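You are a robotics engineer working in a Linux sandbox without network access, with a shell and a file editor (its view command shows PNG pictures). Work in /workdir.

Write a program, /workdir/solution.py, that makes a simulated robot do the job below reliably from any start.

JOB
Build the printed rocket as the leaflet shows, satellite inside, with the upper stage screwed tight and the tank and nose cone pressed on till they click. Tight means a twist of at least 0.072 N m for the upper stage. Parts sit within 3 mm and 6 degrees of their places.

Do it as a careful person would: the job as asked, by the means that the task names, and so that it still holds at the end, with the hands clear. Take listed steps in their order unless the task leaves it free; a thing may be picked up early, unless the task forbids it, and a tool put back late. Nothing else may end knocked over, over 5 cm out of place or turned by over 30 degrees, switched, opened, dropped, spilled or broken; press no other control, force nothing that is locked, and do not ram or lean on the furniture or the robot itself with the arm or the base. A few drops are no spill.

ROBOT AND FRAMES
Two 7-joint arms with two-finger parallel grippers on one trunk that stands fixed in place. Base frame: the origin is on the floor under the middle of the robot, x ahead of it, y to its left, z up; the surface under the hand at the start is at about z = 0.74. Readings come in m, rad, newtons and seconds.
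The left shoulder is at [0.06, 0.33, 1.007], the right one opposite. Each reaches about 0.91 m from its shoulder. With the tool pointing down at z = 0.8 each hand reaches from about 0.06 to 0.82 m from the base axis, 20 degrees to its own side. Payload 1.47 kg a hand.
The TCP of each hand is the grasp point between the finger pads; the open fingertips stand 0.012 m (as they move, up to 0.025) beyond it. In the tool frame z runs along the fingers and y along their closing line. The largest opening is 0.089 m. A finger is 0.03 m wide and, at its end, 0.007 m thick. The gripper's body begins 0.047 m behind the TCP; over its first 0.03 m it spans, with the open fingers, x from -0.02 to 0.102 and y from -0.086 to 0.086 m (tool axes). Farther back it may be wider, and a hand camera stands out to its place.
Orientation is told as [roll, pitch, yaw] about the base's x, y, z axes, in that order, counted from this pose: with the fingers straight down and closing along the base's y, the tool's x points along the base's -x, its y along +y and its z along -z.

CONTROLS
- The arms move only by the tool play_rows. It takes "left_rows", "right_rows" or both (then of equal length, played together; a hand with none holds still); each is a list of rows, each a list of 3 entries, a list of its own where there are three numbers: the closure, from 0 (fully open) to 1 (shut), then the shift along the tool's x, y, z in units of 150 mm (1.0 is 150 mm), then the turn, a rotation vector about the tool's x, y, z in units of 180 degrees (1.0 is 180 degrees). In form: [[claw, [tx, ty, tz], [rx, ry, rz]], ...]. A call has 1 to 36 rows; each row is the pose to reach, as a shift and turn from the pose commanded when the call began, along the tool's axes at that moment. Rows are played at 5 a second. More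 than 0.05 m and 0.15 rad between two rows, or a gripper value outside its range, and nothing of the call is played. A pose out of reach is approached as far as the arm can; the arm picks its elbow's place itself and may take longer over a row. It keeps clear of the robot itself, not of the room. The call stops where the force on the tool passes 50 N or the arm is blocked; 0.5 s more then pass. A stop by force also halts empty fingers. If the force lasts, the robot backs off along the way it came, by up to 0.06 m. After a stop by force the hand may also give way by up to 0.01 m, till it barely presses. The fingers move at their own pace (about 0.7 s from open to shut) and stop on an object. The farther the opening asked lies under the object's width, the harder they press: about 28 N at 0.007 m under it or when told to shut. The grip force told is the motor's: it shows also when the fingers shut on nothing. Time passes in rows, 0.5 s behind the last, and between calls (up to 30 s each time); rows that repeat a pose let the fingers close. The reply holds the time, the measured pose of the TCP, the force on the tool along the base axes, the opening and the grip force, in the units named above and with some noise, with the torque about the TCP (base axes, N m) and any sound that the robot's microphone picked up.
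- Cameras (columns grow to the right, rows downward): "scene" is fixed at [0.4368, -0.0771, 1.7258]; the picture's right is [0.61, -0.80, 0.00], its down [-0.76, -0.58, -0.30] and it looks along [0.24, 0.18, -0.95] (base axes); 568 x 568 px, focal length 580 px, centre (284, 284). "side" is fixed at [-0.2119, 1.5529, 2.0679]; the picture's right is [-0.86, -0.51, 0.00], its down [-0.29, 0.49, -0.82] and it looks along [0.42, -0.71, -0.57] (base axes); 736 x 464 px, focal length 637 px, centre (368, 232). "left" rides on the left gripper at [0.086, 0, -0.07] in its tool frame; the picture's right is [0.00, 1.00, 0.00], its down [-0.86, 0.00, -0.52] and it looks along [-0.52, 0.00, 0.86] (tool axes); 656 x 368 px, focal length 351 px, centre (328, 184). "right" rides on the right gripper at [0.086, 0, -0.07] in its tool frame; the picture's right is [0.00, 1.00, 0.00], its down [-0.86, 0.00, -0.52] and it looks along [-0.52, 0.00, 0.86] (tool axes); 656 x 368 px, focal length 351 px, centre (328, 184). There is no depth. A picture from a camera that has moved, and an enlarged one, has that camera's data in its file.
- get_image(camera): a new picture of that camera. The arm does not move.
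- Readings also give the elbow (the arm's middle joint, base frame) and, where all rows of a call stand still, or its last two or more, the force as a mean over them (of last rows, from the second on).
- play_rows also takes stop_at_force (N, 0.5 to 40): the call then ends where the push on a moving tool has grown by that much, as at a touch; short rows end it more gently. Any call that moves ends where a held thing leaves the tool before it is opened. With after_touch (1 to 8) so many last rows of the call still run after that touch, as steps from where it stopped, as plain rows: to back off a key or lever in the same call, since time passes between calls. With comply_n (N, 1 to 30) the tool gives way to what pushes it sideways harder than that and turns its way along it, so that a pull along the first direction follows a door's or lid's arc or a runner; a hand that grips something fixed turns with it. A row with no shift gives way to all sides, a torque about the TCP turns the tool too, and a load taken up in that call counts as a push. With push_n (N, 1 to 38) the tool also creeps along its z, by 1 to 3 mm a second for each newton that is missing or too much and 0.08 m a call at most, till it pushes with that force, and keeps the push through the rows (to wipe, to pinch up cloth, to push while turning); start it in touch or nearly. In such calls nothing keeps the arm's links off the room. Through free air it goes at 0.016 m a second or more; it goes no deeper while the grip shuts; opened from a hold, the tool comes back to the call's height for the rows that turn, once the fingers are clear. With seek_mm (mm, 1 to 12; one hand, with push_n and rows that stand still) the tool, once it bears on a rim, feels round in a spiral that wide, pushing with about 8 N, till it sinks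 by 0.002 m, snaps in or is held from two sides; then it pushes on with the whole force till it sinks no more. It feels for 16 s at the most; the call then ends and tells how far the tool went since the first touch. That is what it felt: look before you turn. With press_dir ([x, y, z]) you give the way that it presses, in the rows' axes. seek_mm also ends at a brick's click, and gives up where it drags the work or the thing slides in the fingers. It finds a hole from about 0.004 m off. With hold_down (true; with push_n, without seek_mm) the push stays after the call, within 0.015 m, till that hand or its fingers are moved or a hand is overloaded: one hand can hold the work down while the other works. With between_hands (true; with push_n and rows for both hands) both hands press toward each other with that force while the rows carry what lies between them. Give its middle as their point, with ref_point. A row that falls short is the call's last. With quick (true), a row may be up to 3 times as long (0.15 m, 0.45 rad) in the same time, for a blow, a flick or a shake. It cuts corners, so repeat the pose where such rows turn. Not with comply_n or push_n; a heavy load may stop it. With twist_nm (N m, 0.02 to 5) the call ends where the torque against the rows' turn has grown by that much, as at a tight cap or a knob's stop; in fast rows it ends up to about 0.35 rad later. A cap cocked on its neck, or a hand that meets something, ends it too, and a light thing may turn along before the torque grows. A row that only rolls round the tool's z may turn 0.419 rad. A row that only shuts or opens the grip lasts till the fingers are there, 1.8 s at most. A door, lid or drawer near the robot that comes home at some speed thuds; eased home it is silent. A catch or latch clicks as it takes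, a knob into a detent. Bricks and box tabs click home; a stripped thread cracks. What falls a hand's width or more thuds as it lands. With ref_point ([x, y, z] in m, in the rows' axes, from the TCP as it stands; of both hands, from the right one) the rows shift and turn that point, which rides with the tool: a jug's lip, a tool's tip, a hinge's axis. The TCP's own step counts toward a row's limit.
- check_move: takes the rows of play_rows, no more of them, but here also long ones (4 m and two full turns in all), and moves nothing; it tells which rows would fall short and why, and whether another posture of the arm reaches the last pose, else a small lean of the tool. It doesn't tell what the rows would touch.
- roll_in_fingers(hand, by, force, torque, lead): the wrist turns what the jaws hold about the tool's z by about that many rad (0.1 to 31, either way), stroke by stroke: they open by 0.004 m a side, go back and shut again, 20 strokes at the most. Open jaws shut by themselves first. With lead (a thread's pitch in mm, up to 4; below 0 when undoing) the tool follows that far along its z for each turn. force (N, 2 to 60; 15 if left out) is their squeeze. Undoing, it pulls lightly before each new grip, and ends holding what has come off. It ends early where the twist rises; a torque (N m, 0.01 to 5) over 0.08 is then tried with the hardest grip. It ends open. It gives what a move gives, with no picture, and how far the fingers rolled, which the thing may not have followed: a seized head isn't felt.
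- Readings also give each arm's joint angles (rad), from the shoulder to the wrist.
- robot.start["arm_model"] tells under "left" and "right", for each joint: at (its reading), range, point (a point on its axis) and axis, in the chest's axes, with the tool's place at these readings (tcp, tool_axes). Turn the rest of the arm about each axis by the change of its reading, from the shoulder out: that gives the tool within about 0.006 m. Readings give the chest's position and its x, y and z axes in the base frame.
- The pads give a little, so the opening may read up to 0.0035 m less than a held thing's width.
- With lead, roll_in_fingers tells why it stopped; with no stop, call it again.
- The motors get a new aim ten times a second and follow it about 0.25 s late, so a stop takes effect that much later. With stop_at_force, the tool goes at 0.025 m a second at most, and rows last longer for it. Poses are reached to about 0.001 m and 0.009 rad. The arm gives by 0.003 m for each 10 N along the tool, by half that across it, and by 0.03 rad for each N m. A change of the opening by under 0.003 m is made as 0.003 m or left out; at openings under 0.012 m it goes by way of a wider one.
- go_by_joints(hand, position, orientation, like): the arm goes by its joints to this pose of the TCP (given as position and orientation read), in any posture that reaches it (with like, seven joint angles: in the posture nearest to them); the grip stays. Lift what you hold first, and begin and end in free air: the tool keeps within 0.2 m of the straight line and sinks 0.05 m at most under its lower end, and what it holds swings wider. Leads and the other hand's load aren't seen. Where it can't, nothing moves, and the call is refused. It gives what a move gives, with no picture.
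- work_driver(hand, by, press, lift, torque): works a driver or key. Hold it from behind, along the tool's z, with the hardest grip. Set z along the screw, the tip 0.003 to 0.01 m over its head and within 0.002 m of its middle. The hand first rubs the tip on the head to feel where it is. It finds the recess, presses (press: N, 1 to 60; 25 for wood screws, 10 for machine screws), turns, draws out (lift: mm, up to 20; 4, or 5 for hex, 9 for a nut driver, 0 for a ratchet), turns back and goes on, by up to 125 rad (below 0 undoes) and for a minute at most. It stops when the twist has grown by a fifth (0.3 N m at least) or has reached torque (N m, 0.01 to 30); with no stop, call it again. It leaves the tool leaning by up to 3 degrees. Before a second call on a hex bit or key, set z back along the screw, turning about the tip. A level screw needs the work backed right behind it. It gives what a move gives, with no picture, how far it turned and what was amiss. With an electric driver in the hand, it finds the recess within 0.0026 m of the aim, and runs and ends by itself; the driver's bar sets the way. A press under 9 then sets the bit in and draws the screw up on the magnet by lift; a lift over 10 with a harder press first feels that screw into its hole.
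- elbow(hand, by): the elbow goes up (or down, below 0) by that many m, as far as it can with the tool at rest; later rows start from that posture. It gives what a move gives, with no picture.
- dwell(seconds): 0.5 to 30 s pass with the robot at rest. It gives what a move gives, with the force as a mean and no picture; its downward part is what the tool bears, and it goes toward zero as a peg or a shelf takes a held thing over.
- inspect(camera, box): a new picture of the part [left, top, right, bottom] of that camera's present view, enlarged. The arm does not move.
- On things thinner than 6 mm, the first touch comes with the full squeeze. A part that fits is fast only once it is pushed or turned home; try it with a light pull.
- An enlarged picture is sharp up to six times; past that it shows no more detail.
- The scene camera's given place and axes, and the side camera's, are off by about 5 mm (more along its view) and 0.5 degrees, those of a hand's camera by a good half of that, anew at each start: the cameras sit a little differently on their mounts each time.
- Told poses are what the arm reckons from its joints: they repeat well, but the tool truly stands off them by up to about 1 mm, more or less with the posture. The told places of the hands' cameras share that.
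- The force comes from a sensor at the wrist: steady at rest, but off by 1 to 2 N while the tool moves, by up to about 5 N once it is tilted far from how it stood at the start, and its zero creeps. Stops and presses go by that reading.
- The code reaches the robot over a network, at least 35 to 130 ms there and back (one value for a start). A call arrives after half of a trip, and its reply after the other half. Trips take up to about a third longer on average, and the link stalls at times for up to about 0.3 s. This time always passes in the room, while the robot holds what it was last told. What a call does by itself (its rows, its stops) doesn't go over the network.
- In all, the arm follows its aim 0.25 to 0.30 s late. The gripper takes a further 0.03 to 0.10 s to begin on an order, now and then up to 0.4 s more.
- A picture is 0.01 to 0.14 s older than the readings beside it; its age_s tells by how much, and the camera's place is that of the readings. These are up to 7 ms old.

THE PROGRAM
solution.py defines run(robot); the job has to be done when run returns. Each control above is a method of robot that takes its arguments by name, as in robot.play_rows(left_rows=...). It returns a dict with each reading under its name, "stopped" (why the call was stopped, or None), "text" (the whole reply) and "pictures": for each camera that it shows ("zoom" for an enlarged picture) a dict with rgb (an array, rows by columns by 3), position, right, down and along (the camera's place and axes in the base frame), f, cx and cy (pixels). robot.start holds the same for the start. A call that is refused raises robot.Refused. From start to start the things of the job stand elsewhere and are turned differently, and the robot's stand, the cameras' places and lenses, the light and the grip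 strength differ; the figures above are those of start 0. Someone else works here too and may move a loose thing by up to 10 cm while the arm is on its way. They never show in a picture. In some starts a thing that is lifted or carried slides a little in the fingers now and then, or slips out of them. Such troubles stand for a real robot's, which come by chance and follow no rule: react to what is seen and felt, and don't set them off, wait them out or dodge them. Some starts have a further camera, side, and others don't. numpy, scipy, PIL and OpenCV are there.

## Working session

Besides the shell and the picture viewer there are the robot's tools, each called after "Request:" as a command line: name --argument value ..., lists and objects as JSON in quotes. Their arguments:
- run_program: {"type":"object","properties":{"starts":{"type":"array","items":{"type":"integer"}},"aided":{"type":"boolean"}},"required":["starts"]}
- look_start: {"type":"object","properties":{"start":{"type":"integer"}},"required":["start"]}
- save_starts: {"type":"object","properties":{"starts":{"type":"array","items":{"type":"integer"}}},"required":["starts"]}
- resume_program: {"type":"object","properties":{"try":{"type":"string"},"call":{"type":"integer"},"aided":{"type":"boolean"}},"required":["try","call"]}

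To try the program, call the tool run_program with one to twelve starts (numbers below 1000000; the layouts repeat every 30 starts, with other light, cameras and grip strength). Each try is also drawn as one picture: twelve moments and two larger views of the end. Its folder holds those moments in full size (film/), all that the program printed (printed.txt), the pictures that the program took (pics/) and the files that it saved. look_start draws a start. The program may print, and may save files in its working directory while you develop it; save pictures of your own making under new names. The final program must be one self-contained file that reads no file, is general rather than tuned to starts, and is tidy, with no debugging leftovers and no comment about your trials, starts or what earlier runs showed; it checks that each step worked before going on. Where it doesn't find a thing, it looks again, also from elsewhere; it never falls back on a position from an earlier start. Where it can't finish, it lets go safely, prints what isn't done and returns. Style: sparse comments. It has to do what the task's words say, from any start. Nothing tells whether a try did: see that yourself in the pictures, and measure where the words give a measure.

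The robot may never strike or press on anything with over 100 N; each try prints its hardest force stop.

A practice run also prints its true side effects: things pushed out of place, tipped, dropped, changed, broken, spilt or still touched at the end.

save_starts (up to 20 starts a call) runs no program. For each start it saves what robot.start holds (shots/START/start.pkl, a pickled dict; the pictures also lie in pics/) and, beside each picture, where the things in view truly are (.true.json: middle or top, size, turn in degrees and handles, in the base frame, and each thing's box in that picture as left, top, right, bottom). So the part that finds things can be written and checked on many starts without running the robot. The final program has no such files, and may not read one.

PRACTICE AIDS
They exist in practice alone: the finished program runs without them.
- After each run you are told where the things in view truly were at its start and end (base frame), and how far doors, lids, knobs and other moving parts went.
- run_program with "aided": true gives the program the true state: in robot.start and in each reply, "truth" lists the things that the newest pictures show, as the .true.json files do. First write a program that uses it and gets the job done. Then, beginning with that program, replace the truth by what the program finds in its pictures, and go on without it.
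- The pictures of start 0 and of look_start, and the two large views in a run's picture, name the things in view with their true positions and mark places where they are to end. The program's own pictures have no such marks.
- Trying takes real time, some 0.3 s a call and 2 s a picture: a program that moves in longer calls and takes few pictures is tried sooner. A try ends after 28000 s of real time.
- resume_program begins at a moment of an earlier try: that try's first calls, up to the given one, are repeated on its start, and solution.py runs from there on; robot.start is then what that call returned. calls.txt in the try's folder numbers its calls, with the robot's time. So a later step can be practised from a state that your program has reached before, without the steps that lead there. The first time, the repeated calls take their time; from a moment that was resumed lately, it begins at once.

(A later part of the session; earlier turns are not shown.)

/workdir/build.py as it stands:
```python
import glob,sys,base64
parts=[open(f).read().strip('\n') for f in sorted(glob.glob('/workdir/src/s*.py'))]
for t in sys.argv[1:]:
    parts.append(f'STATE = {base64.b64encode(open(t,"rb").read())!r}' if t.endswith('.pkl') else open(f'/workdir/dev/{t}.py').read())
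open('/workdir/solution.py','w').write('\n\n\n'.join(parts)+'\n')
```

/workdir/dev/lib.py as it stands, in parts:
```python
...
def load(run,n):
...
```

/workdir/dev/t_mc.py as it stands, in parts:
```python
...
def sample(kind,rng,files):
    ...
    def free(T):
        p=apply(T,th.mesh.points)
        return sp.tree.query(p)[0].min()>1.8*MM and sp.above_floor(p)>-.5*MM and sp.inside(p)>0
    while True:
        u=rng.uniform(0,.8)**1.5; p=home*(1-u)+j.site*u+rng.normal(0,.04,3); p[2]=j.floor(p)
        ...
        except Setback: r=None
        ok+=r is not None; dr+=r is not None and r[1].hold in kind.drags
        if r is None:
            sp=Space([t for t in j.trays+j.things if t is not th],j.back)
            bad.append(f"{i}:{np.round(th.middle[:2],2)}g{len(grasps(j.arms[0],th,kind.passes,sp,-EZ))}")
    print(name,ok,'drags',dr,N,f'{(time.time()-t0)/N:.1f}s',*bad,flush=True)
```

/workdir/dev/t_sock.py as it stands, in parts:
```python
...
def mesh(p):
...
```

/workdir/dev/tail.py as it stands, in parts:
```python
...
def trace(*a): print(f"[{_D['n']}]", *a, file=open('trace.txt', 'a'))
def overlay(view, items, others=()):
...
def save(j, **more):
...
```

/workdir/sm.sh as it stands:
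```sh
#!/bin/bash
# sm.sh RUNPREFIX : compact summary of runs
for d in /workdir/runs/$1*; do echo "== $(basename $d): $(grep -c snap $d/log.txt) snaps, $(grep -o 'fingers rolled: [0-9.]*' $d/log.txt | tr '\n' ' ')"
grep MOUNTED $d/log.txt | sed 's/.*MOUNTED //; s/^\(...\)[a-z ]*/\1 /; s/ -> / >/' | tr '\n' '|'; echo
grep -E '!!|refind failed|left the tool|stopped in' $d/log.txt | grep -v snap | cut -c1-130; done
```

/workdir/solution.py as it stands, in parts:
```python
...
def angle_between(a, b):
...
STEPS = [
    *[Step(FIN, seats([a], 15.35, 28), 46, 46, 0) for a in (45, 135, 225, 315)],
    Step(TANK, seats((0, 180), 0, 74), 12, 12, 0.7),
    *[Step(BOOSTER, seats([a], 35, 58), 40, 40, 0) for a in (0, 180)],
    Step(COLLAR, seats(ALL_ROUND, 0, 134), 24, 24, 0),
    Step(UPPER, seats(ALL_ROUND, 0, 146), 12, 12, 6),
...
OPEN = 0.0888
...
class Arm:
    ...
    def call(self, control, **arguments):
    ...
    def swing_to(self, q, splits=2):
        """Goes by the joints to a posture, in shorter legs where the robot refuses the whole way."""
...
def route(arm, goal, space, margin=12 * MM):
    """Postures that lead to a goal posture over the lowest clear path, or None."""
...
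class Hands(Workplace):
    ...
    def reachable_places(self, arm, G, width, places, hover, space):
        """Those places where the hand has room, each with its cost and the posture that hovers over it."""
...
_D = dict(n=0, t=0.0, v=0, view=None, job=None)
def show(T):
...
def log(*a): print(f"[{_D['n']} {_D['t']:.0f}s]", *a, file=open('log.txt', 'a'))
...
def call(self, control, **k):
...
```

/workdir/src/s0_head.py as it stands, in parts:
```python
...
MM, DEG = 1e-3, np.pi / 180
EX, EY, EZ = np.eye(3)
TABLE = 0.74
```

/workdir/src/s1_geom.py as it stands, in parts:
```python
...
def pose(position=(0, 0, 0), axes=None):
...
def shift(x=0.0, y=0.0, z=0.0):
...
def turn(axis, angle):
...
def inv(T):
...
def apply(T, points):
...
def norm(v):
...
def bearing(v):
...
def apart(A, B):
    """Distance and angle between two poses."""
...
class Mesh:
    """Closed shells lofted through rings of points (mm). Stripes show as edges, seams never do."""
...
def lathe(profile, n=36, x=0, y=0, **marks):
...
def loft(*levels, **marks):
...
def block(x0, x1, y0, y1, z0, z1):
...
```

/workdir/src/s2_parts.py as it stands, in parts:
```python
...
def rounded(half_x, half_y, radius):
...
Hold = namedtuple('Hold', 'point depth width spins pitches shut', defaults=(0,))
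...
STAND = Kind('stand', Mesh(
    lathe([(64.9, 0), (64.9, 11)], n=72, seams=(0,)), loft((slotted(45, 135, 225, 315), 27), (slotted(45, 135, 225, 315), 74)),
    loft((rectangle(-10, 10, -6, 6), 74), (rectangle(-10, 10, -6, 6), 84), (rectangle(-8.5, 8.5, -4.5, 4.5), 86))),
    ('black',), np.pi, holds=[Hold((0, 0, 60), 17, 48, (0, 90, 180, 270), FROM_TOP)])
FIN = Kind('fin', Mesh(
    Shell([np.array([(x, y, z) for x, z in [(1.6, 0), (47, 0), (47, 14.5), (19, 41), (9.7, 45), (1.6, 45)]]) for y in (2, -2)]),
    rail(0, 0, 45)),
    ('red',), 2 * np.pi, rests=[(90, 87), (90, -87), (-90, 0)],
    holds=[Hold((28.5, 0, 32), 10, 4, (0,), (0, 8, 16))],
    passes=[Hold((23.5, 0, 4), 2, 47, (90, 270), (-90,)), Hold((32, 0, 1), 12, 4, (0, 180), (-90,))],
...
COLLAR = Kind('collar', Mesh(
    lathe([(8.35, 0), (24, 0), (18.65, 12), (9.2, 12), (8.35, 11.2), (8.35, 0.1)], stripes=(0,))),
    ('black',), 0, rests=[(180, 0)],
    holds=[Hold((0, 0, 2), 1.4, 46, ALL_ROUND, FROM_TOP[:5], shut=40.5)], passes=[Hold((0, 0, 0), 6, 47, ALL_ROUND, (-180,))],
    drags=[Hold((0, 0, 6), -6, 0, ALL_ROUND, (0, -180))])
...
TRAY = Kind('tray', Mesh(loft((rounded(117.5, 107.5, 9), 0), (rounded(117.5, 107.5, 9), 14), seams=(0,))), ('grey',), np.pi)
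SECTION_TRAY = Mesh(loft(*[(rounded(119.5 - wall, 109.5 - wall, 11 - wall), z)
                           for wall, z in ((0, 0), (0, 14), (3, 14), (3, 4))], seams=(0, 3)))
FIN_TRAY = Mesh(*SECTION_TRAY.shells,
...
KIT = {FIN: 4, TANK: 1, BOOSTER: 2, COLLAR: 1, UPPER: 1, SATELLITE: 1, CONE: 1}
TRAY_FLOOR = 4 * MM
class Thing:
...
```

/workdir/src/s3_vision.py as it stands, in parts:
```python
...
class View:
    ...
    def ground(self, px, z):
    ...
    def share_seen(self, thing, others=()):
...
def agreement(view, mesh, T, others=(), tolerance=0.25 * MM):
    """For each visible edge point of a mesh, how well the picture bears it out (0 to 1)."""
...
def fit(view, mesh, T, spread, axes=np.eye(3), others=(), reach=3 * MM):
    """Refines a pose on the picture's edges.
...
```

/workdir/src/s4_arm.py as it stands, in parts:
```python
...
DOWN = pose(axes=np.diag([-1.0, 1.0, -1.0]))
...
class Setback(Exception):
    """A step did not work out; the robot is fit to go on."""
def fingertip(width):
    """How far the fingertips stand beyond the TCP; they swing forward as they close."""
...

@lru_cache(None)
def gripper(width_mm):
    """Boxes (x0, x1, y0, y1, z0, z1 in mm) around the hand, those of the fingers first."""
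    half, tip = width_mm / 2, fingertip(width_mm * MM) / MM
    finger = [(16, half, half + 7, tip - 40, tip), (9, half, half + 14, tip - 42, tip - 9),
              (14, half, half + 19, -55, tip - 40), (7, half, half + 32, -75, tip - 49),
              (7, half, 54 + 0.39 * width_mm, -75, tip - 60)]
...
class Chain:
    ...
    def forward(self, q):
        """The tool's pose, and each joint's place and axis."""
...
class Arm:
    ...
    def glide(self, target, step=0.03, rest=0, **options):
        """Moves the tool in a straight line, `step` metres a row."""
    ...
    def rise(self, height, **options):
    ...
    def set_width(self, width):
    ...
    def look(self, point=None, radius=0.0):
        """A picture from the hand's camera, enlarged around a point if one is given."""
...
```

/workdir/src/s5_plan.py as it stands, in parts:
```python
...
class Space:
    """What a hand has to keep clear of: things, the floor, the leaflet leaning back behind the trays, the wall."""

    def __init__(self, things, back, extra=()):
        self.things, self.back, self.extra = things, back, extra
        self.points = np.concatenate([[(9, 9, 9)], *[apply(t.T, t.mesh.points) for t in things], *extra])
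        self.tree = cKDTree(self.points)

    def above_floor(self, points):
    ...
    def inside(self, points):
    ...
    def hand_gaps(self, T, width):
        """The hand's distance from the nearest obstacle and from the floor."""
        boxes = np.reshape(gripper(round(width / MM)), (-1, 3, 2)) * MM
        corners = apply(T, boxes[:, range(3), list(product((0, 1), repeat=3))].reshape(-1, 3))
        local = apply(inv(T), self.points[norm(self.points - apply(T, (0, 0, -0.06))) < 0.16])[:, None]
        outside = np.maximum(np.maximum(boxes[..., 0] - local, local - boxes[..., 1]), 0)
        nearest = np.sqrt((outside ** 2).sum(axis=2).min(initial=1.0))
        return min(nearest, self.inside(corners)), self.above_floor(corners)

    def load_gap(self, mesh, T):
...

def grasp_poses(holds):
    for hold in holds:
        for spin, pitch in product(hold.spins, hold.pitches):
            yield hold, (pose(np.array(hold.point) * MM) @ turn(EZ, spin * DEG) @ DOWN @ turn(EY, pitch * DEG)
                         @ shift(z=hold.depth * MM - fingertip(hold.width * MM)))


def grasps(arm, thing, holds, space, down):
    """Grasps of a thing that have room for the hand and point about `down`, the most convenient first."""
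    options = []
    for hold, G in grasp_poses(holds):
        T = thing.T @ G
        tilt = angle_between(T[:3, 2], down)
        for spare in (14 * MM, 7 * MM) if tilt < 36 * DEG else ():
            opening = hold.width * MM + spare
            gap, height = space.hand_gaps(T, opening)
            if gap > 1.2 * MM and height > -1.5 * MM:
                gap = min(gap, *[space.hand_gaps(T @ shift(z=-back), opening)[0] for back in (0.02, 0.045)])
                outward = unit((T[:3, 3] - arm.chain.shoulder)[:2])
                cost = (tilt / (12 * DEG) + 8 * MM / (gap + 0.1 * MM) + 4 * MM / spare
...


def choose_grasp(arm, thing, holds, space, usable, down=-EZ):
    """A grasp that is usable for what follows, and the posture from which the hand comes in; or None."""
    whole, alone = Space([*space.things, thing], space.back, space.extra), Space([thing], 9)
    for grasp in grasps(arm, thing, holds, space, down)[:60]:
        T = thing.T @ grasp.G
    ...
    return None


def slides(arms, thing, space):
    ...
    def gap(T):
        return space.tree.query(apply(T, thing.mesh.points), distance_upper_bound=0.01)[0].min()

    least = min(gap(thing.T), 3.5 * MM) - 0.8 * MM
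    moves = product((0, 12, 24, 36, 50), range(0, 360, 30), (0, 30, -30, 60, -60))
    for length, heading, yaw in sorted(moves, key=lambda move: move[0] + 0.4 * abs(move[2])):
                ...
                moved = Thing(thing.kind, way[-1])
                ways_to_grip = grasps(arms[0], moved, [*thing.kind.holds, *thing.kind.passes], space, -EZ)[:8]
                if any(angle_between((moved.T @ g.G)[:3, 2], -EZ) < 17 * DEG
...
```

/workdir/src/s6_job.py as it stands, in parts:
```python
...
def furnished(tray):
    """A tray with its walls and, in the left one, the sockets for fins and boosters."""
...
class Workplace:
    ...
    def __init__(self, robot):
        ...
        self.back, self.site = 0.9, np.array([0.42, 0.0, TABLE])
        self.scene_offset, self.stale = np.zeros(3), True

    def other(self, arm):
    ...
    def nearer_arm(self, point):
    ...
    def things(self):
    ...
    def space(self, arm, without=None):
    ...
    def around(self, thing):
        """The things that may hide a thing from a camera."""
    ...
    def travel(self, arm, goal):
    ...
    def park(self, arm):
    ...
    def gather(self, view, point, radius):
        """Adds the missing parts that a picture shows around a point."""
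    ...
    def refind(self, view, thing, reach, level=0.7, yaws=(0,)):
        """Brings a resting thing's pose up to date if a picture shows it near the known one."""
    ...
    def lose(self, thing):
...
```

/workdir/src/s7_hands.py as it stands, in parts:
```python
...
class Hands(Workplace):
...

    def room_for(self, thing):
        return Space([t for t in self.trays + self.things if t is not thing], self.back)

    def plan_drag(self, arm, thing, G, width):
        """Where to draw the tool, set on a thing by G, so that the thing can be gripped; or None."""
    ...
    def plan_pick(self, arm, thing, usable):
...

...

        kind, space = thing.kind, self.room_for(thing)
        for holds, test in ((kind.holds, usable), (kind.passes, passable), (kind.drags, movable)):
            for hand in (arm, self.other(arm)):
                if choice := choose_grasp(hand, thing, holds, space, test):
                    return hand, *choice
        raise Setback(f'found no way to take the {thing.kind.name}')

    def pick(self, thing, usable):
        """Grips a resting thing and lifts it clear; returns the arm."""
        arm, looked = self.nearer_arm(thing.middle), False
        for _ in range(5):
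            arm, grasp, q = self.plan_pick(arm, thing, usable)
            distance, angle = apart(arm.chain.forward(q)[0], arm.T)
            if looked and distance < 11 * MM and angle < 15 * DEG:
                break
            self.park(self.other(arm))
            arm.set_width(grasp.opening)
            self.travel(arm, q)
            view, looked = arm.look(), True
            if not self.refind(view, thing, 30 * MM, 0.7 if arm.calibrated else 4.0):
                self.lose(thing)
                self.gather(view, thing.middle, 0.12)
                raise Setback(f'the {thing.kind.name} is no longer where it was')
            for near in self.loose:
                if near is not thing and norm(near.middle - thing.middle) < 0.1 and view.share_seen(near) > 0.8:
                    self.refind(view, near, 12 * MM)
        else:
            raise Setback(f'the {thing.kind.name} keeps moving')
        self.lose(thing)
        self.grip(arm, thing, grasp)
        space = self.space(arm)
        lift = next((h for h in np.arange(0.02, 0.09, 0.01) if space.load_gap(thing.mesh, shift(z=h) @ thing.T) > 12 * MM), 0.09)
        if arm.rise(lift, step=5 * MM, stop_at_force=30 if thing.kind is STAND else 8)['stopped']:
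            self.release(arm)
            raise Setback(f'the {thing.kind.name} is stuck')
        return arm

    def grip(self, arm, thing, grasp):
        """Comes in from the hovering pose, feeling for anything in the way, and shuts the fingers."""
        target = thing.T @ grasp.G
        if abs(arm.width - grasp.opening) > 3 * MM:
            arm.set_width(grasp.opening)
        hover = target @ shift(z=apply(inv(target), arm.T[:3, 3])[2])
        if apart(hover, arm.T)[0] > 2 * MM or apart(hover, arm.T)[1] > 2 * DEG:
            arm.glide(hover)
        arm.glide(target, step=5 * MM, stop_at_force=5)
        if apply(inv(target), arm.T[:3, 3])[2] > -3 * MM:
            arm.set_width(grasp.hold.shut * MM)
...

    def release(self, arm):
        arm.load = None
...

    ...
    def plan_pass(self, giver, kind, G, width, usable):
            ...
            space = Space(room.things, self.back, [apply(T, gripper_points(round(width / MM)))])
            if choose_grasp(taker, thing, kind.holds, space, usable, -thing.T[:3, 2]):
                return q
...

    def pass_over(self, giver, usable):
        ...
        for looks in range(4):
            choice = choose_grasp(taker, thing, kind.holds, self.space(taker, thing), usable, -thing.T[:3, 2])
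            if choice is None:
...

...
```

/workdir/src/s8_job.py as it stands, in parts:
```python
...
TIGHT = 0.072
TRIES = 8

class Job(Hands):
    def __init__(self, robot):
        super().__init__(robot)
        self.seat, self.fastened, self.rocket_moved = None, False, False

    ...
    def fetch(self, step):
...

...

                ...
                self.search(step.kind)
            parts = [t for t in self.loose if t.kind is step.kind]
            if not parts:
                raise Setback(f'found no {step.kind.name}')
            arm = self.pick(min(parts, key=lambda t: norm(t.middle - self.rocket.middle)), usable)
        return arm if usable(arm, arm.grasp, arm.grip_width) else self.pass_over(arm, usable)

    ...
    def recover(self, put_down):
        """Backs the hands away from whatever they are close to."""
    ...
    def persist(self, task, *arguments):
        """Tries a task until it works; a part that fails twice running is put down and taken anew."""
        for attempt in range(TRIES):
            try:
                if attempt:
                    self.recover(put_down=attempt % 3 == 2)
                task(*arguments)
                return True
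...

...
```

View /workdir/v/a.png

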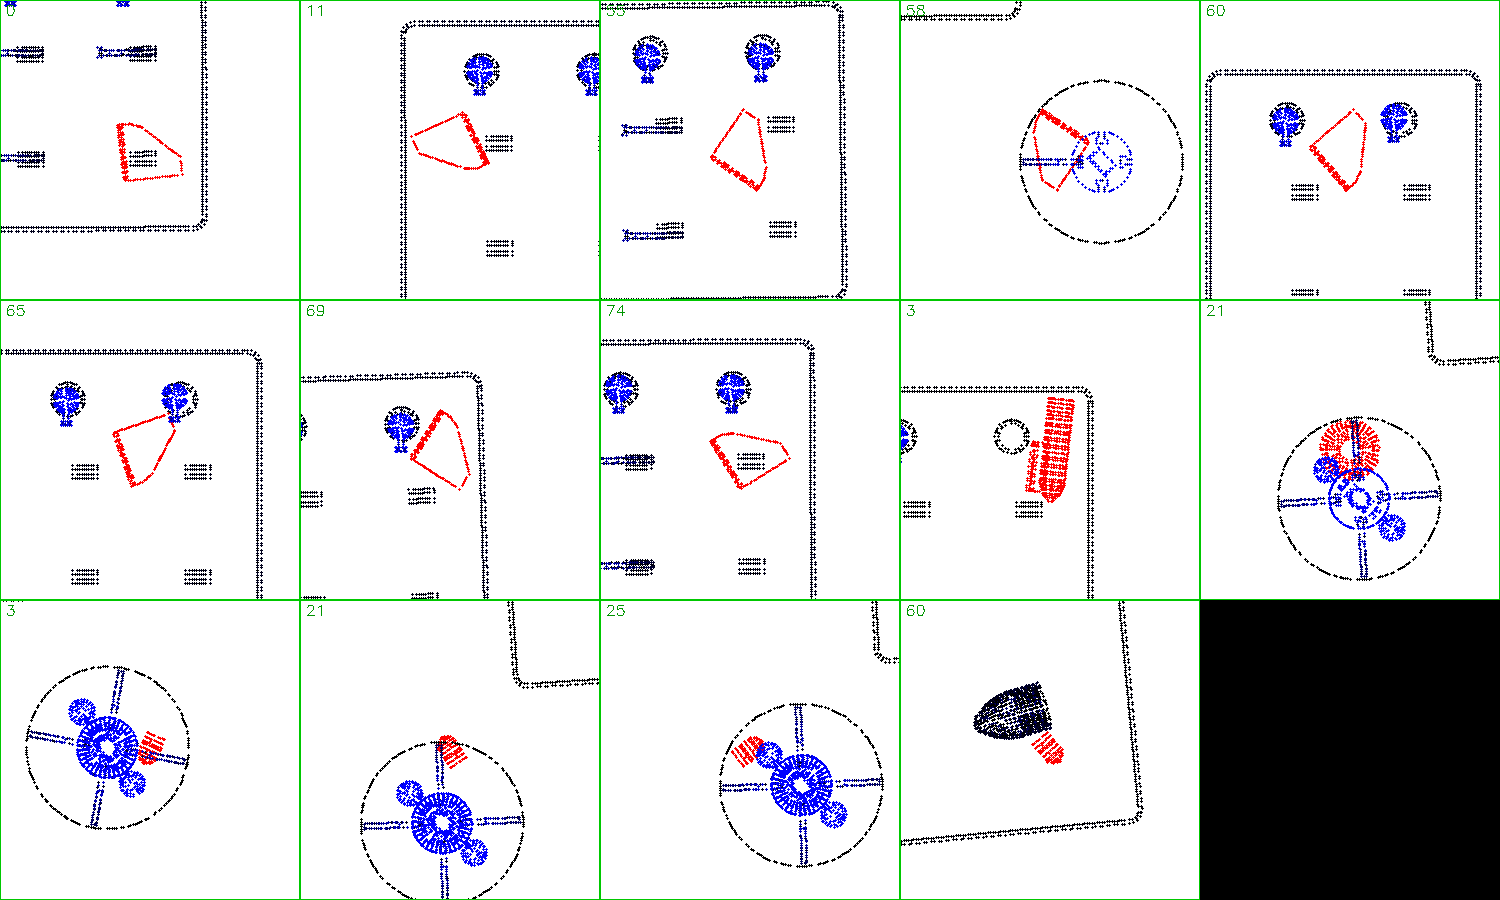

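```bash
cd /workdir; for d in runs/02[4678]_*; do for n in $(grep -h 'slipped out' $d/log.txt 2>/dev/null | sed 's/^\[\([0-9]*\).*/\1/'); do echo "== $d $n"; grep -E "^ +($((n-2))|$((n-1))|$n) " $d/trace.txt | sed 's/ q\[[^]]*\]//; s/  */ /g' | cut -c1-150; awk -v n=$n '/^ +[0-9]+ /{c=$1} /^\[[0-9]+\]/{c=substr($1,2)+0} c>n && /grip /{print; k++; if(k>=1) exit}' $d/trace.txt | cut -c1-120; done; done
```

```text
== runs/026_start10 63
 61 122.4 l play [579.2 219.7 793.5][ 0.2 0.1 -89.3] w4.0 F[ 0.2 -0.1 0.3] 
 62 124.6 l play {'stop_at_force': 8} [578.8 219.7 813. ][ 0.2 0. -89.3] w4.0 F[ 0.3 -0.1 0.1] 
 63 128.1 l go_b [403.7 55. 869.9][ -0.2 0.3 102.5] w0.0 F[-0.6 -0.3 -0.1] stopped (left hand): the held thing left the tool; the commanded pose is no
[72] grip fin [263.1  90.1 744.2][-48.9  88.9  88.8] G [23.5 21.1  4. ][-90.  90.   0.] 61
== runs/026_start7 74
 72 135.6 l play {'stop_at_force': 8} [622.9 306.6 813.1][ 0. -0.1 -89.2] w4.0 F[ 0.1 0.2 -0.2] 
 73 137.0 l play [623.3 305.7 902.6][ -0.1 -0.1 -89.2] w4.0 F[ 0.2 0. -0.6] 
 74 139.0 l go_b [440.9 -49.8 902.4][ 0.3 0.5 -86.1] w0.0 F[0. 0.3 0.2] stopped (left hand): the held thing left the tool; the commanded pose is now t
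[84] grip fin [ 340.6 -217.9  743.9][49.5 88.6 89.4] G [23.5 21.1  4. ][-90.  90.   0.] 61
== runs/026_start9 72
 70 143.2 l play [611.9 263. 792.7][ 0.4 0. -89.5] w4.0 F[0.3 0.3 0. ] 
 71 144.6 l play {'stop_at_force': 8} [612.3 262.4 812.5][ 0.4 0. -89.5] w4.0 F[-0.3 0.1 -0.1] 
 72 148.2 l go_b [450.7 51.7 870. ][ 0.2 0.2 100.8] w0.0 F[-0.5 -0.5 0.1] stopped (left hand): the held thing left the tool; the commanded pose is now
[80] grip fin [468.3  32.3 751.3][ -0.   -0.  108.3] G [27.   0.  48.6][180.   0. 180.] 18
== runs/027_start13 54
 52 111.4 l play [562.6 212. 788.4][ -0.2 0.2 -90.2] w4.1 F[-0.3 -0.4 0.3] 
 53 112.8 l play {'stop_at_force': 8} [562.5 212.3 809.1][ -0.1 0.2 -90.2] w4.1 F[-0.4 -0.1 0. ] 
 54 114.4 l play [562.1 213.1 899. ][ -0.1 0.2 -90.2] w0.0 F[-0.5 -0.3 0.2] stopped in row 3 (left hand): the held thing left the tool; the commanded 
[61] grip fin [646.3 149.9 744. ][ -0.   -0.  -89.8] G [30.2  0.  44.1][180. 164. 180.] 18
== runs/027_start19 172
 170 344.6 r play {'stop_at_force': 8} [ 690.5 -162. 787.8][ 0.2 0. -30.6] w45.5 F[-0.1 -0.4 -0.2] 
 171 346.5 r play [ 690.6 -162. 877.5][ 0.2 0. -30.6] w45.5 F[-0.2 0. 0.1] 
 172 347.9 r go_b [604.6 -67.4 912. ][ 1.4 0.3 -34.3] w40.3 F[-3.9 6.9 3.8] stopped (right hand): the held thing left the tool; the commanded pose is 
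== runs/028_start13 41
 39 80.4 l play [563.3 120.7 791.3][ 0.2 0. -90.1] w4.1 F[-0.3 0.2 0.1] 
 40 81.8 l play {'stop_at_force': 8} [563.3 120.7 811. ][ 0.2 0. -90.1] w4.1 F[-0.1 -0.3 0.1] 
 41 83.9 l go_b [523.2 92.9 831.3][ 0.4 0. -133.4] w0.0 F[ 0. -1.3 0.3] stopped (left hand): the held thing left the tool; the commanded pose is now t
== runs/028_start28 44
 42 84.7 l play [612.4 170.9 790.1][ 0.2 0. -90.2] w4.0 F[ 0.5 0.1 -0.1] 
 43 86.1 l play {'stop_at_force': 8} [611.7 170.8 810.1][ 0.2 0.1 -90.2] w4.0 F[ 0.2 0.1 -0.3] 
 44 87.5 l play [612.7 171.3 871. ][ 0.2 0. -90.2] w0.0 F[0.1 0.1 0. ] stopped in row 2 (left hand): the held thing left the tool; the commanded pose 
[51] grip fin [615.6 207.7 750.2][-178.5   93.9  100.1] G [23.5 21.1  4. ][-90.  90.   0.] 61
```

```bash
cd /workdir && cp src_bak4/s2_parts.py src/s2_parts.py && python3 - <<'E'
def sub(f,a,b):
    s=open(f).read(); assert s.count(a)==1,(f,a,s.count(a)); open(f,'w').write(s.replace(a,b))
sub('src/s2_parts.py','''KIT = {''','''SECTION_TRAY = Mesh(loft(*[(rounded(119.5 - wall, 109.5 - wall, 11 - wall), z)
                           for wall, z in ((0, 0), (0, 14), (3, 14), (3, 4))], seams=(0, 3)))
FIN_TRAY = Mesh(*SECTION_TRAY.shells,
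                *[block(x, x + 3.2, y - 10, y + 10, 4, 12.5) for x in (-67.5, -59.7, 16.5, 24.3) for y in (-59, 31)],
                *[lathe([(13.5, 4), (13.5, 12), (10.5, 12), (10.5, 4.1)], 24, 80, y) for y in (-45, 45)])
KIT = {''')
P='src/s5_plan.py'
sub(P,'''def grasps(arm, thing, holds, space, down):
    """Grasps of a thing that have room for the hand and point about `down`, the most convenient first."""
    options = []
    for hold, G in grasp_poses(holds):
''','''def drag_poses(thing):
    """Ways to set the fingertips on top of a low thing; astride a round one, so that it slides rather than rolls."""
    flat = thing.kind in (FIN, COLLAR)
    width = 0 if flat else 0.7 * thing.kind.holds[0].width
    spins = range(0, 360, 30) if flat else (0, 180) if abs(thing.T[2, 2]) < 0.5 else ()
    top = apply(thing.T, thing.mesh.middle * (flat, flat, 1))
    top[2] = apply(thing.T, thing.mesh.vertices)[:, 2].max() - 0.2 * width * MM
    for spin, pitch in product(spins, (0, -17, 17, -34, 34)):
        T = pose(top) @ turn(EZ, bearing(thing.T[:3, 2]) + spin * DEG) @ DOWN @ turn(EY, pitch * DEG)
        yield Hold(None, 0, width, (), ()), inv(thing.T) @ T @ shift(14 * MM * np.sign(pitch), 0, -fingertip(width * MM))


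def grasps(arm, thing, poses, space, down=-EZ):
    """Grasps of a thing that have room for the hand and point about `down`, the most convenient first."""
    options = []
    for hold, G in poses:
''')
sub(P,'def choose_grasp(arm, thing, holds, space,','def choose_grasp(arm, thing, poses, space,')
sub(P,'grasps(arm, thing, holds, space, down)[:60]','grasps(arm, thing, poses, space, down)[:60]')
sub(P,'''def grasp_poses(holds):
    for hold in holds:
        for spin, pitch in product(hold.spins, hold.pitches):
            yield hold, (pose(np.array(hold.point) * MM) @ turn(EZ, spin * DEG) @ DOWN @ turn(EY, pitch * DEG)
                         @ shift(z=hold.depth * MM - fingertip(hold.width * MM)))
''','''@lru_cache(None)
def grasp_poses(*holds):
    return [(hold, pose(np.array(hold.point) * MM) @ turn(EZ, spin * DEG) @ DOWN @ turn(EY, pitch * DEG)
             @ shift(z=hold.depth * MM - fingertip(hold.width * MM)))
            for hold in holds for spin, pitch in product(hold.spins, hold.pitches)]
''')
sub(P,'''        return space.tree.query(apply(T, thing.mesh.points), distance_upper_bound=0.01)[0].min()
''','''        return space.tree.query(apply(shift(z=3 * MM) @ T, thing.mesh.points), distance_upper_bound=0.01)[0].min()
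''')
sub(P,"grasps(arms[0], moved, [*thing.kind.holds, *thing.kind.passes], space, -EZ)[:8]","grasps(arms[0], moved, grasp_poses(*thing.kind.holds, *thing.kind.passes), space)[:8]")
sub(P,"(0, 12, 24, 36, 50)","(0, 12, 24, 36, 50, 70)")
H='src/s7_hands.py'
sub(H,'''        kind, space = thing.kind, self.room_for(thing)
        for holds, test in ((kind.holds, usable), (kind.passes, passable), (kind.drags, movable)):
            for hand in (arm, self.other(arm)):
                if choice := choose_grasp(hand, thing, holds, space, test):
''','''        kind, space = thing.kind, self.room_for(thing)
        for poses, test in ((grasp_poses(*kind.holds), usable), (grasp_poses(*kind.passes), passable),
                            (list(drag_poses(thing)), movable)):
            for hand in (arm, self.other(arm)):
                if choice := choose_grasp(hand, thing, poses, space, test):
''')
sub(H,"choose_grasp(taker, thing, kind.holds, space,","choose_grasp(taker, thing, grasp_poses(*kind.holds), space,")
sub(H,"choose_grasp(taker, thing, kind.holds, self.space(taker, thing), usable, -thing.T[:3, 2])","choose_grasp(taker, thing, grasp_poses(*kind.holds), self.space(taker, thing), usable, -thing.T[:3, 2])")
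sub('dev/t_mc.py',"r[1].hold in kind.drags","r[1].hold.point is None")
sub('dev/t_mc.py',"grasps(j.arms[0],th,kind.passes,sp,-EZ)","grasps(j.arms[0],th,drag_poses(th),sp,-EZ)")
sub('dev/t_mc.py',"        p=apply(T,th.mesh.points)\n","        p=apply(T,th.mesh.points)\n        if sp.tree.query(apply(T,th.mesh.middle)+EZ*.004)[0]<.007 or sp.tree.query(apply(T,th.mesh.middle*.7)+EZ*.004)[0]<.007: return False\n")
E
cd dev; export OMP_NUM_THREADS=1 OPENBLAS_NUM_THREADS=1; python3 - <<'E'
from lib import *
print((DOWN@turn(EY,17*DEG))[2,0])
E
timeout 550 python3 t_mc.py 80 fin satellite & timeout 550 python3 t_mc.py 60 booster collar; wait
```

```text
0.29237170472273677
booster 59 drags 18 60 0.8s 3:[0.7  0.15]g12
fin 78 drags 28 80 0.9s 58:[0.4  0.04]g0 69:[0.7  0.19]g50
collar 59 drags 3 60 1.8s 21:[ 0.45 -0.01]g0
satellite 72 drags 23 80 1.6s 3:[0.38 0.04]g0 10:[ 0.52 -0.15]g0 21:[ 0.5  -0.01]g0 25:[0.44 0.04]g0 57:[ 0.5  -0.16]g0 67:[ 0.42 -0.04]g0 72:[ 0.56 -0.23]g0 73:[ 0.36 -0.07]g0
```

```bash
cd /workdir/dev && cat > t_tray.py <<'E'
from off import *
os.chdir('/workdir'); from ls_true import things
import re,time
E=[]
for d in sorted(glob.glob('runs/027*'))[:int(sys.argv[1])]:
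    s=int(d.split('start')[1])%30; row=[]
    ns=[int(m) for m in re.findall(r'\[(\d+)\] refind (?:fin|booster|collar|tank|satellite|upper|nose)[a-z ]* 0',open(d+'/trace.txt').read())]
    for n in sorted(set(ns))[::2]:
        v=load(d[5:],n)
        if v.f>400: continue
        aim=v.ground(v.size/2,TABLE)
        tray=furnished(min([t for t in v.things if t.kind is TRAY],key=lambda t:norm(t.middle-aim)))
        tr=[t for t in things(s) if 'tray' in t['name'] and norm(tray.T[:2,3]-t['centre'][:2])<.05]
        if not tr: continue
        o=[(t.mesh,t.T) for t in v.things if t.kind is not TRAY]; t0=time.time()
        T=fit(v,tray.mesh,tray.T,(4,4,.01,.01,.01,.7),others=o,reach=7*MM)
        def err(T): return norm(apply(T,apply(inv(pose(np.r_[tr[0]['centre'][:2],TABLE])@turn(EZ,(tr[0]['yaw']+90)*DEG)),aim))-aim)*1e3
        q=agreement(v,tray.mesh,T,o,.7*MM).mean(); E.append((err(tray.T),err(T),q))
        row.append(f'{err(tray.T):.1f}>{err(T):.1f}({q:.2f})')
    print(d[5:],*row)
print(np.mean(E,0),np.max(E,0),time.time()-t0)
E
python3 t_tray.py 12
```

```text
027_start13 2.8>1.2(0.78) 3.1>0.8(0.67) 3.0>0.9(0.64) 3.5>0.8(0.73) 1.4>2.4(0.79) 1.2>0.9(0.76)
027_start14 5.3>1.6(0.61) 6.1>0.1(0.52) 4.4>1.9(0.66) 1.6>2.5(0.58) 4.0>2.5(0.67) 1.6>3.6(0.71) 1.4>3.3(0.72)
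027_start15 5.6>3.0(0.66) 5.3>2.1(0.69) 5.9>2.2(0.65) 4.1>1.4(0.84) 5.7>2.3(0.83) 3.7>1.8(0.63) 3.5>3.3(0.76)
027_start16 3.1>1.0(0.72) 2.9>0.5(0.92) 3.2>1.6(0.68) 3.3>1.6(0.86)
027_start18 3.1>1.4(0.74) 3.0>2.4(0.60) 1.7>1.3(0.81) 3.2>0.4(0.79) 1.1>4.0(0.56) 1.1>0.7(0.74)
027_start19 0.8>1.9(0.64) 1.2>1.1(0.66) 2.7>3.4(0.56) 1.1>0.8(0.83)
027_start20 2.1>0.6(0.75) 1.9>3.6(0.69) 2.9>2.4(0.65) 2.8>2.6(0.72)
027_start22 3.9>2.7(0.63) 4.0>0.9(0.50) 3.5>3.5(0.63) 4.3>1.1(0.67) 3.0>3.0(0.55) 2.1>2.8(0.66) 2.6>2.6(0.69)
027_start24 2.6>0.7(0.74) 2.6>6.3(0.84) 2.6>2.0(0.57) 2.6>1.5(0.70)
027_start27 1.2>1.6(0.74) 1.3>0.7(0.71) 0.3>1.4(0.78) 0.8>1.3(0.86) 0.3>0.8(0.73) 0.5>2.1(0.77)
027_start28
027_start29 2.8>1.1(0.68) 3.5>1.7(0.91) 2.4>0.9(0.60) 4.1>1.1(0.57) 7.0>3.8(0.55) 6.7>0.9(0.79)
[2.937 1.878 0.7  ] [6.994 6.302 0.921] 0.17942500114440918
```

```bash
cd /workdir/dev && cat > t_tray2.py <<'E'
from off import *
os.chdir('/workdir'); from ls_true import things
import re
ims=[]
for run,k in (('027_start24',2),('027_start14',10),('027_start18',8),('027_start27',10)):
    d='runs/'+run; s=int(d.split('start')[1])%30
    ns=sorted(set(int(m) for m in re.findall(r'\[(\d+)\] refind (?:fin|booster|collar|tank|satellite|upper|nose)[a-z ]* 0',open(d+'/trace.txt').read())))
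    v=load(run,ns[k]); aim=v.ground(v.size/2,TABLE)
    tr=min([t for t in things(s) if 'tray' in t['name']],key=lambda t:norm(aim[:2]-t['centre'][:2]))
    tray=furnished(Thing(TRAY,pose(np.r_[tr['centre'][:2],TABLE])@turn(EZ,(tr['yaw']+90)*DEG)))
    ims.append(overlay(v,[(tray.mesh,tray.T)],up=1.2))
W=Image.new('RGB',(1574,884))
for i,im in enumerate(ims): W.paste(im,(i%2*787,i//2*442))
W.save('v/a.png')
E
rm -f ../v/a.png; python3 t_tray2.py
```

```text
(no output)
```

View /workdir/v/a.png

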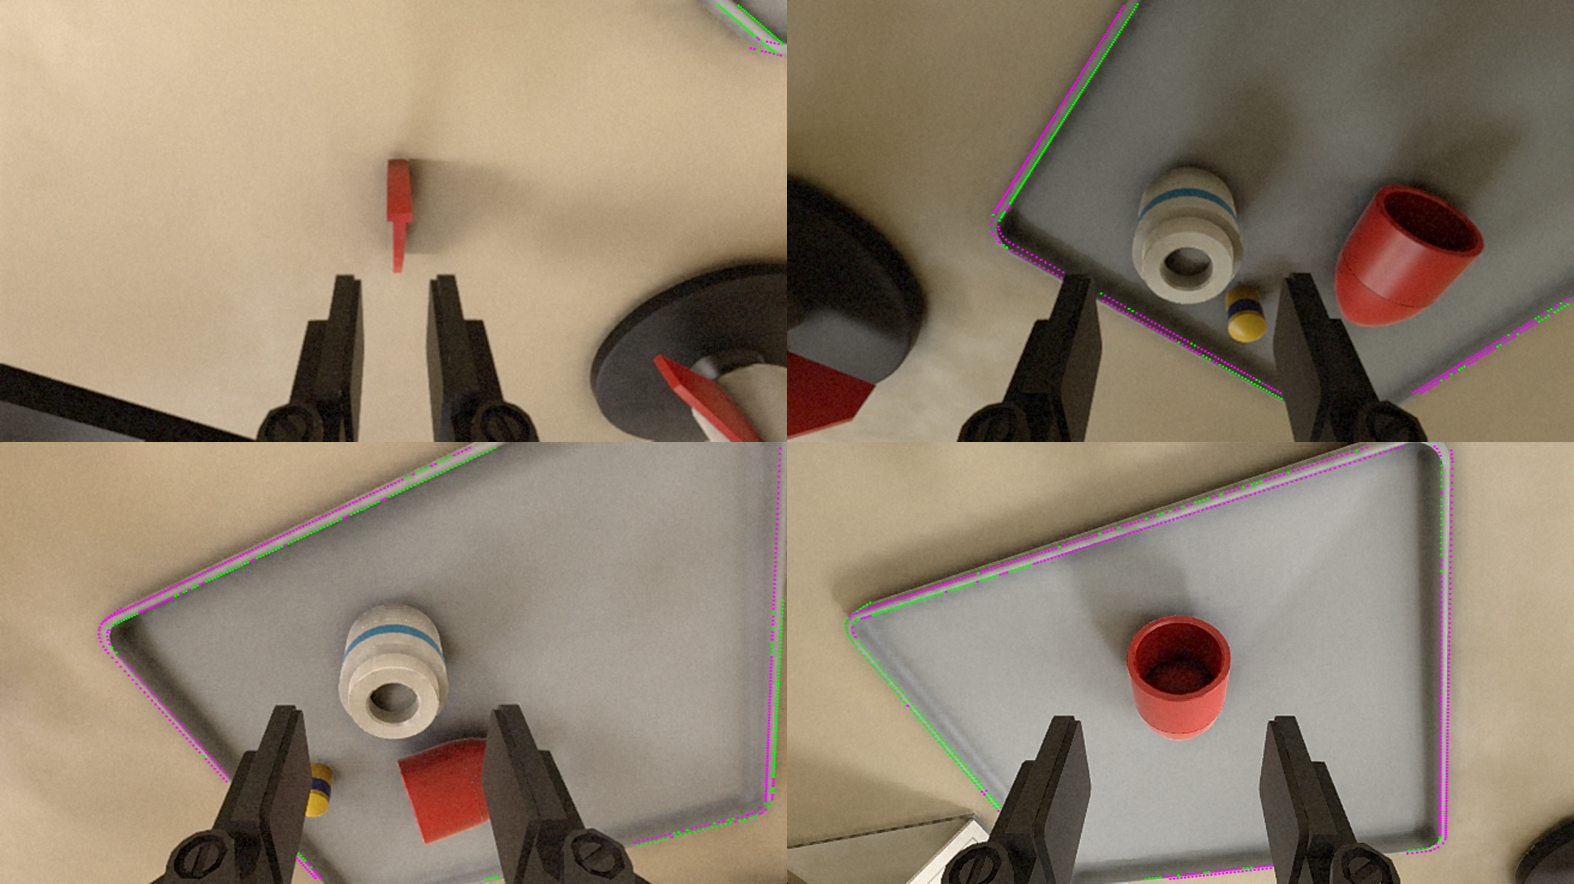

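```bash
cd /workdir && python3 - <<'E'
def sub(f,a,b):
    s=open(f).read(); assert s.count(a)==1,(f,a,s.count(a)); open(f,'w').write(s.replace(a,b))
P='src/s5_plan.py'
sub(P,'''    def __init__(self, things, back, extra=()):
        self.things, self.back, self.extra = things, back, extra
''','''    def __init__(self, things, back, extra=(), slack=0.0):
        self.things, self.back, self.extra, self.slack = things, back, extra, slack
''')
sub(P,"return min(nearest, self.inside(corners)), self.above_floor(corners)","return min(nearest - self.slack, self.inside(corners)), self.above_floor(corners)")
sub('src/s6_job.py',"self.scene_offset, self.stale = np.zeros(3), True","self.scene_offset, self.stale, self.misses = np.zeros(3), True, 0")
H='src/s7_hands.py'
s=open(H).read()
a=s.index('    def pick(self, thing, usable):'); b=s.index('    def release(self, arm):')
s=s[:a]+'''    def pick(self, thing, usable):
        """Grips a resting thing, after drawing it out of any corner, and lifts it clear; returns the arm."""
        arm, looked = self.nearer_arm(thing.middle), False
        for _ in range(10):
            arm, grasp, q = self.plan_pick(arm, thing, usable)
            distance, angle = apart(arm.chain.forward(q)[0], arm.T)
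            if not looked or distance > 11 * MM or angle > 15 * DEG:
                self.park(self.other(arm))
                arm.set_width(grasp.opening)
                self.travel(arm, q)
                looked = self.look_closely(arm, thing)
            elif grasp.hold.point is None:
                self.drag(arm, thing, grasp)
                looked = False
            else:
                self.lose(thing)
                self.grip(arm, thing, grasp)
                return self.lift(arm)
        raise Setback(f'the {thing.kind.name} keeps moving')

    def look_closely(self, arm, thing):
        """Measures a thing and what stands round it."""
        view = arm.look()
        if not self.refind(view, thing, 30 * MM, 0.7 if arm.calibrated else 4.0):
            self.lose(thing)
            self.gather(view, thing.middle, 0.12)
            raise Setback(f'the {thing.kind.name} is no longer where it was')
        for near in self.loose:
            if near is not thing and norm(near.middle - thing.middle) < 0.1 and view.share_seen(near) > 0.8:
                self.refind(view, near, 12 * MM)
        for tray in self.trays:
            if view.share_seen(tray) > 0.25:
                tray.T = fit(view, tray.mesh, tray.T, (4, 4, 0.01, 0.01, 0.01, 0.7), others=self.around(tray), reach=7 * MM)
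        return True

    def come_in(self, arm, target, force):
        """Moves along the fingers from the hovering pose, feeling for anything in the way; returns that pose."""
        hover = target @ shift(z=apply(inv(target), arm.T[:3, 3])[2])
        if apart(hover, arm.T)[0] > 2 * MM or apart(hover, arm.T)[1] > 2 * DEG:
            arm.glide(hover)
        arm.glide(target, step=force * MM, stop_at_force=force)
        return hover

    def drag(self, arm, thing, grasp):
        start, goal = thing.T @ grasp.G, self.plan_drag(arm, thing, grasp.G, grasp.hold.width * MM)
        arm.set_width(grasp.hold.width * MM)
        self.come_in(arm, start @ shift(z=10 * MM), 3)
        arm.glide(goal @ inv(start) @ arm.aim, step=3 * MM, push_n=5, press_dir=list(-arm.T[2, :3]))
        arm.glide(arm.T @ shift(z=-0.06))
        thing.T = goal @ inv(grasp.G)
        self.refind(arm.look(), thing, 0.05, yaws=range(-60, 61, 12))

    def grip(self, arm, thing, grasp):
        target = thing.T @ grasp.G
        if abs(arm.width - grasp.opening) > 3 * MM:
            arm.set_width(grasp.opening)
        hover = self.come_in(arm, target, 5)
        if apply(inv(target), arm.T[:3, 3])[2] > -3 * MM:
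            arm.set_width(grasp.hold.shut * MM)
            if abs(arm.width - grasp.hold.width * MM) < min(4.5 * MM, 0.7 * grasp.hold.width * MM):
                off_centre = apply(inv(arm.T) @ thing.T, np.array(grasp.hold.point) * MM)[1]
                arm.load, arm.grip_width, self.misses = thing.kind, arm.width, 0
                arm.grasp = inv(thing.T) @ arm.T @ shift(y=off_centre)
                return
            arm.set_width(grasp.opening)
        arm.glide(hover)
        self.misses += 1
        raise Setback(f'missed the {thing.kind.name}')

    def lift(self, arm):
        held, space = arm.held, self.space(arm)
        height = next((h for h in np.arange(0.02, 0.09, 0.01) if space.load_gap(held.mesh, shift(z=h) @ held.T) > 12 * MM), 0.09)
        if arm.rise(height, step=5 * MM, stop_at_force=30 if held.kind is STAND else 8)['stopped']:
            self.release(arm)
            raise Setback(f'the {held.kind.name} is stuck')
        return arm

'''+s[b:]
open(H,'w').write(s)
sub(H,'''    def room_for(self, thing):
        return Space([t for t in self.trays + self.things if t is not thing], self.back)
''','''    def room_for(self, thing):
        """The space round a thing; after a miss the fingers keep farther from its neighbours."""
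        return Space([t for t in self.trays + self.things if t is not thing], self.back, slack=self.misses % 3 * 2.5 * MM)
''')
sub(H,'''                looked = self.look_closely(arm, thing)
''','''                self.look_closely(arm, thing)
                looked = True
''')
sub(H,'''reach=7 * MM)
        return True
''','''reach=7 * MM)
''')
J='src/s8_job.py'
sub(J,'''            parts = [t for t in self.loose if t.kind is step.kind]
            if not parts:
                raise Setback(f'found no {step.kind.name}')
            arm = self.pick(min(parts, key=lambda t: norm(t.middle - self.rocket.middle)), usable)
''','''            parts = sorted((t for t in self.loose if t.kind is step.kind),
                           key=lambda t: (t.tilt > 0.2, norm(t.middle - self.rocket.middle)))
            if not parts:
                raise Setback(f'found no {step.kind.name}')
            arm = self.pick(parts[self.attempt // 2 % len(parts)], usable)
''')
sub(J,'''        for attempt in range(TRIES):
            try:
                if attempt:
                    self.recover(put_down=attempt % 3 == 2)
''','''        for self.attempt in range(TRIES):
            try:
                if self.attempt:
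                    self.recover(put_down=self.attempt % 3 == 2)
''')
sub(J,"self.seat, self.fastened, self.rocket_moved = None, False, False","self.seat, self.fastened, self.rocket_moved, self.attempt = None, False, False, 0")
sub(J,"TRIES = 8","TRIES = 12")
E
grep -n "if step.kind in self.missing" -B3 -A10 src/s8_job.py | head -40
```

```text
95-
96-        arm = next((arm for arm in self.arms if arm.load), None)
97-        if arm is None:
98:            if step.kind in self.missing():
99-                self.search(step.kind)
100-            parts = sorted((t for t in self.loose if t.kind is step.kind),
101-                           key=lambda t: (t.tilt > 0.2, norm(t.middle - self.rocket.middle)))
102-            if not parts:
103-                raise Setback(f'found no {step.kind.name}')
104-            arm = self.pick(parts[self.attempt // 2 % len(parts)], usable)
105-        return arm if usable(arm, arm.grasp, arm.grip_width) else self.pass_over(arm, usable)
106-
107-    def measure_rocket(self, view):
108-        mesh, others = self.rocket.mesh, self.around(self.rocket)
```

```bash
cd /workdir && python3 - <<'E'
def sub(f,a,b):
    s=open(f).read(); assert s.count(a)==1,(f,a,s.count(a)); open(f,'w').write(s.replace(a,b))
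sub('src/s8_job.py','''        for self.attempt in range(TRIES):
            try:
                if self.attempt:
                    self.recover(put_down=self.attempt % 3 == 2)
''','''        for attempt in range(TRIES):
            self.attempt = attempt
            try:
                if attempt:
                    self.recover(put_down=attempt % 3 == 2)
''')
E
cat > dev/xd.py <<'E'
# stress: lets go of some parts on the way to the rocket
_carry = Job.carry
def carry(self, arm, places, hover):
    if 'rng' not in _D:
        _D['rng'] = np.random.default_rng(int(abs(arm.robot.start['left_position'][0]) * 1e4) + SEED)
        _D['drop'] = list(_D['rng'].choice(DROPS, NDROP, replace=False))
        log('will drop', _D['drop'])
    rng = _D['rng']
    if arm.load.name in _D['drop'] and norm(arm.T[:2, 3] - self.rocket.T[:2, 3]) > 0.1 and arm.T[2, 2] < -0.85 and _D.get('last') != len(self.mounted):
        _D['drop'].remove(arm.load.name); _D['last'] = len(self.mounted)
        self.park(self.other(arm))
        options = list(self.reachable_places(arm, arm.grasp, arm.grip_width, places, hover, self.space(arm)))
        _, place, q = min(options, key=lambda option: option[0])
        path = [arm.joints] + route(arm, q, self.space(arm))
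        k = int(np.argmax([norm(b - a) for a, b in zip(path, path[1:])]))
        for p in path[1:k + 1]: arm.swing_to(p)
        f = rng.choice([0.02, rng.uniform(0.02, 0.3), rng.uniform(0.02, 0.3), rng.uniform(0.3, 0.85)])
        arm.swing_to(path[k] * (1 - f) + path[k + 1] * f)
        log('DROP', arm.load.name, f'{f:.2f}', show(arm.held.T))
        d = arm.T[:3, :3].T @ np.r_[rng.normal(0, 0.008, 2), 0.003] / 0.15
        arm.claw = 1 - (arm.width + 0.012) / OPEN; arm.load = None
        arm.call('play_rows', **{f'{arm.name}_rows': [[arm.claw, list(d * i), [0, 0, 0]] for i in (1, 2, 3)]}); arm.aim = arm.T
        raise Setback('dropped on purpose')
    return _carry(self, arm, places, hover)
Job.carry = carry
_drag = Job.drag
def drag(self, arm, thing, grasp):
    save(self); T = thing.T; goal = self.plan_drag(arm, thing, grasp.G, grasp.hold.width * MM) @ inv(grasp.G)
    _drag(self, arm, thing, grasp)
    m = thing.mesh.middle
    log('DRAG', thing.kind.name, f'tilt {angle_between((T @ grasp.G)[:3, 2], -EZ)/DEG:.0f} wanted', (apply(goal, m) - apply(T, m)) * 1e3, f'{apart(T, goal)[1]/DEG:.0f} got', (thing.middle - apply(T, m)) * 1e3, f'{apart(T, thing.T)[1]/DEG:.0f}')
Job.drag = drag
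SEED, NDROP, DROPS = 1, 4, ['fin'] * 4
del STEPS[4:]
E
sed -i "s/grep -E '!!|refind failed|left the tool|stopped in'/grep -E '!!|refind failed|left the tool|stopped in|DRAG'/; s/grep -v snap/grep -v -e snap -e purpose/" sm.sh
python3 build.py tail xd && python3 -c "import ast;ast.parse(open('solution.py').read())"
```

```text
(no output)
```

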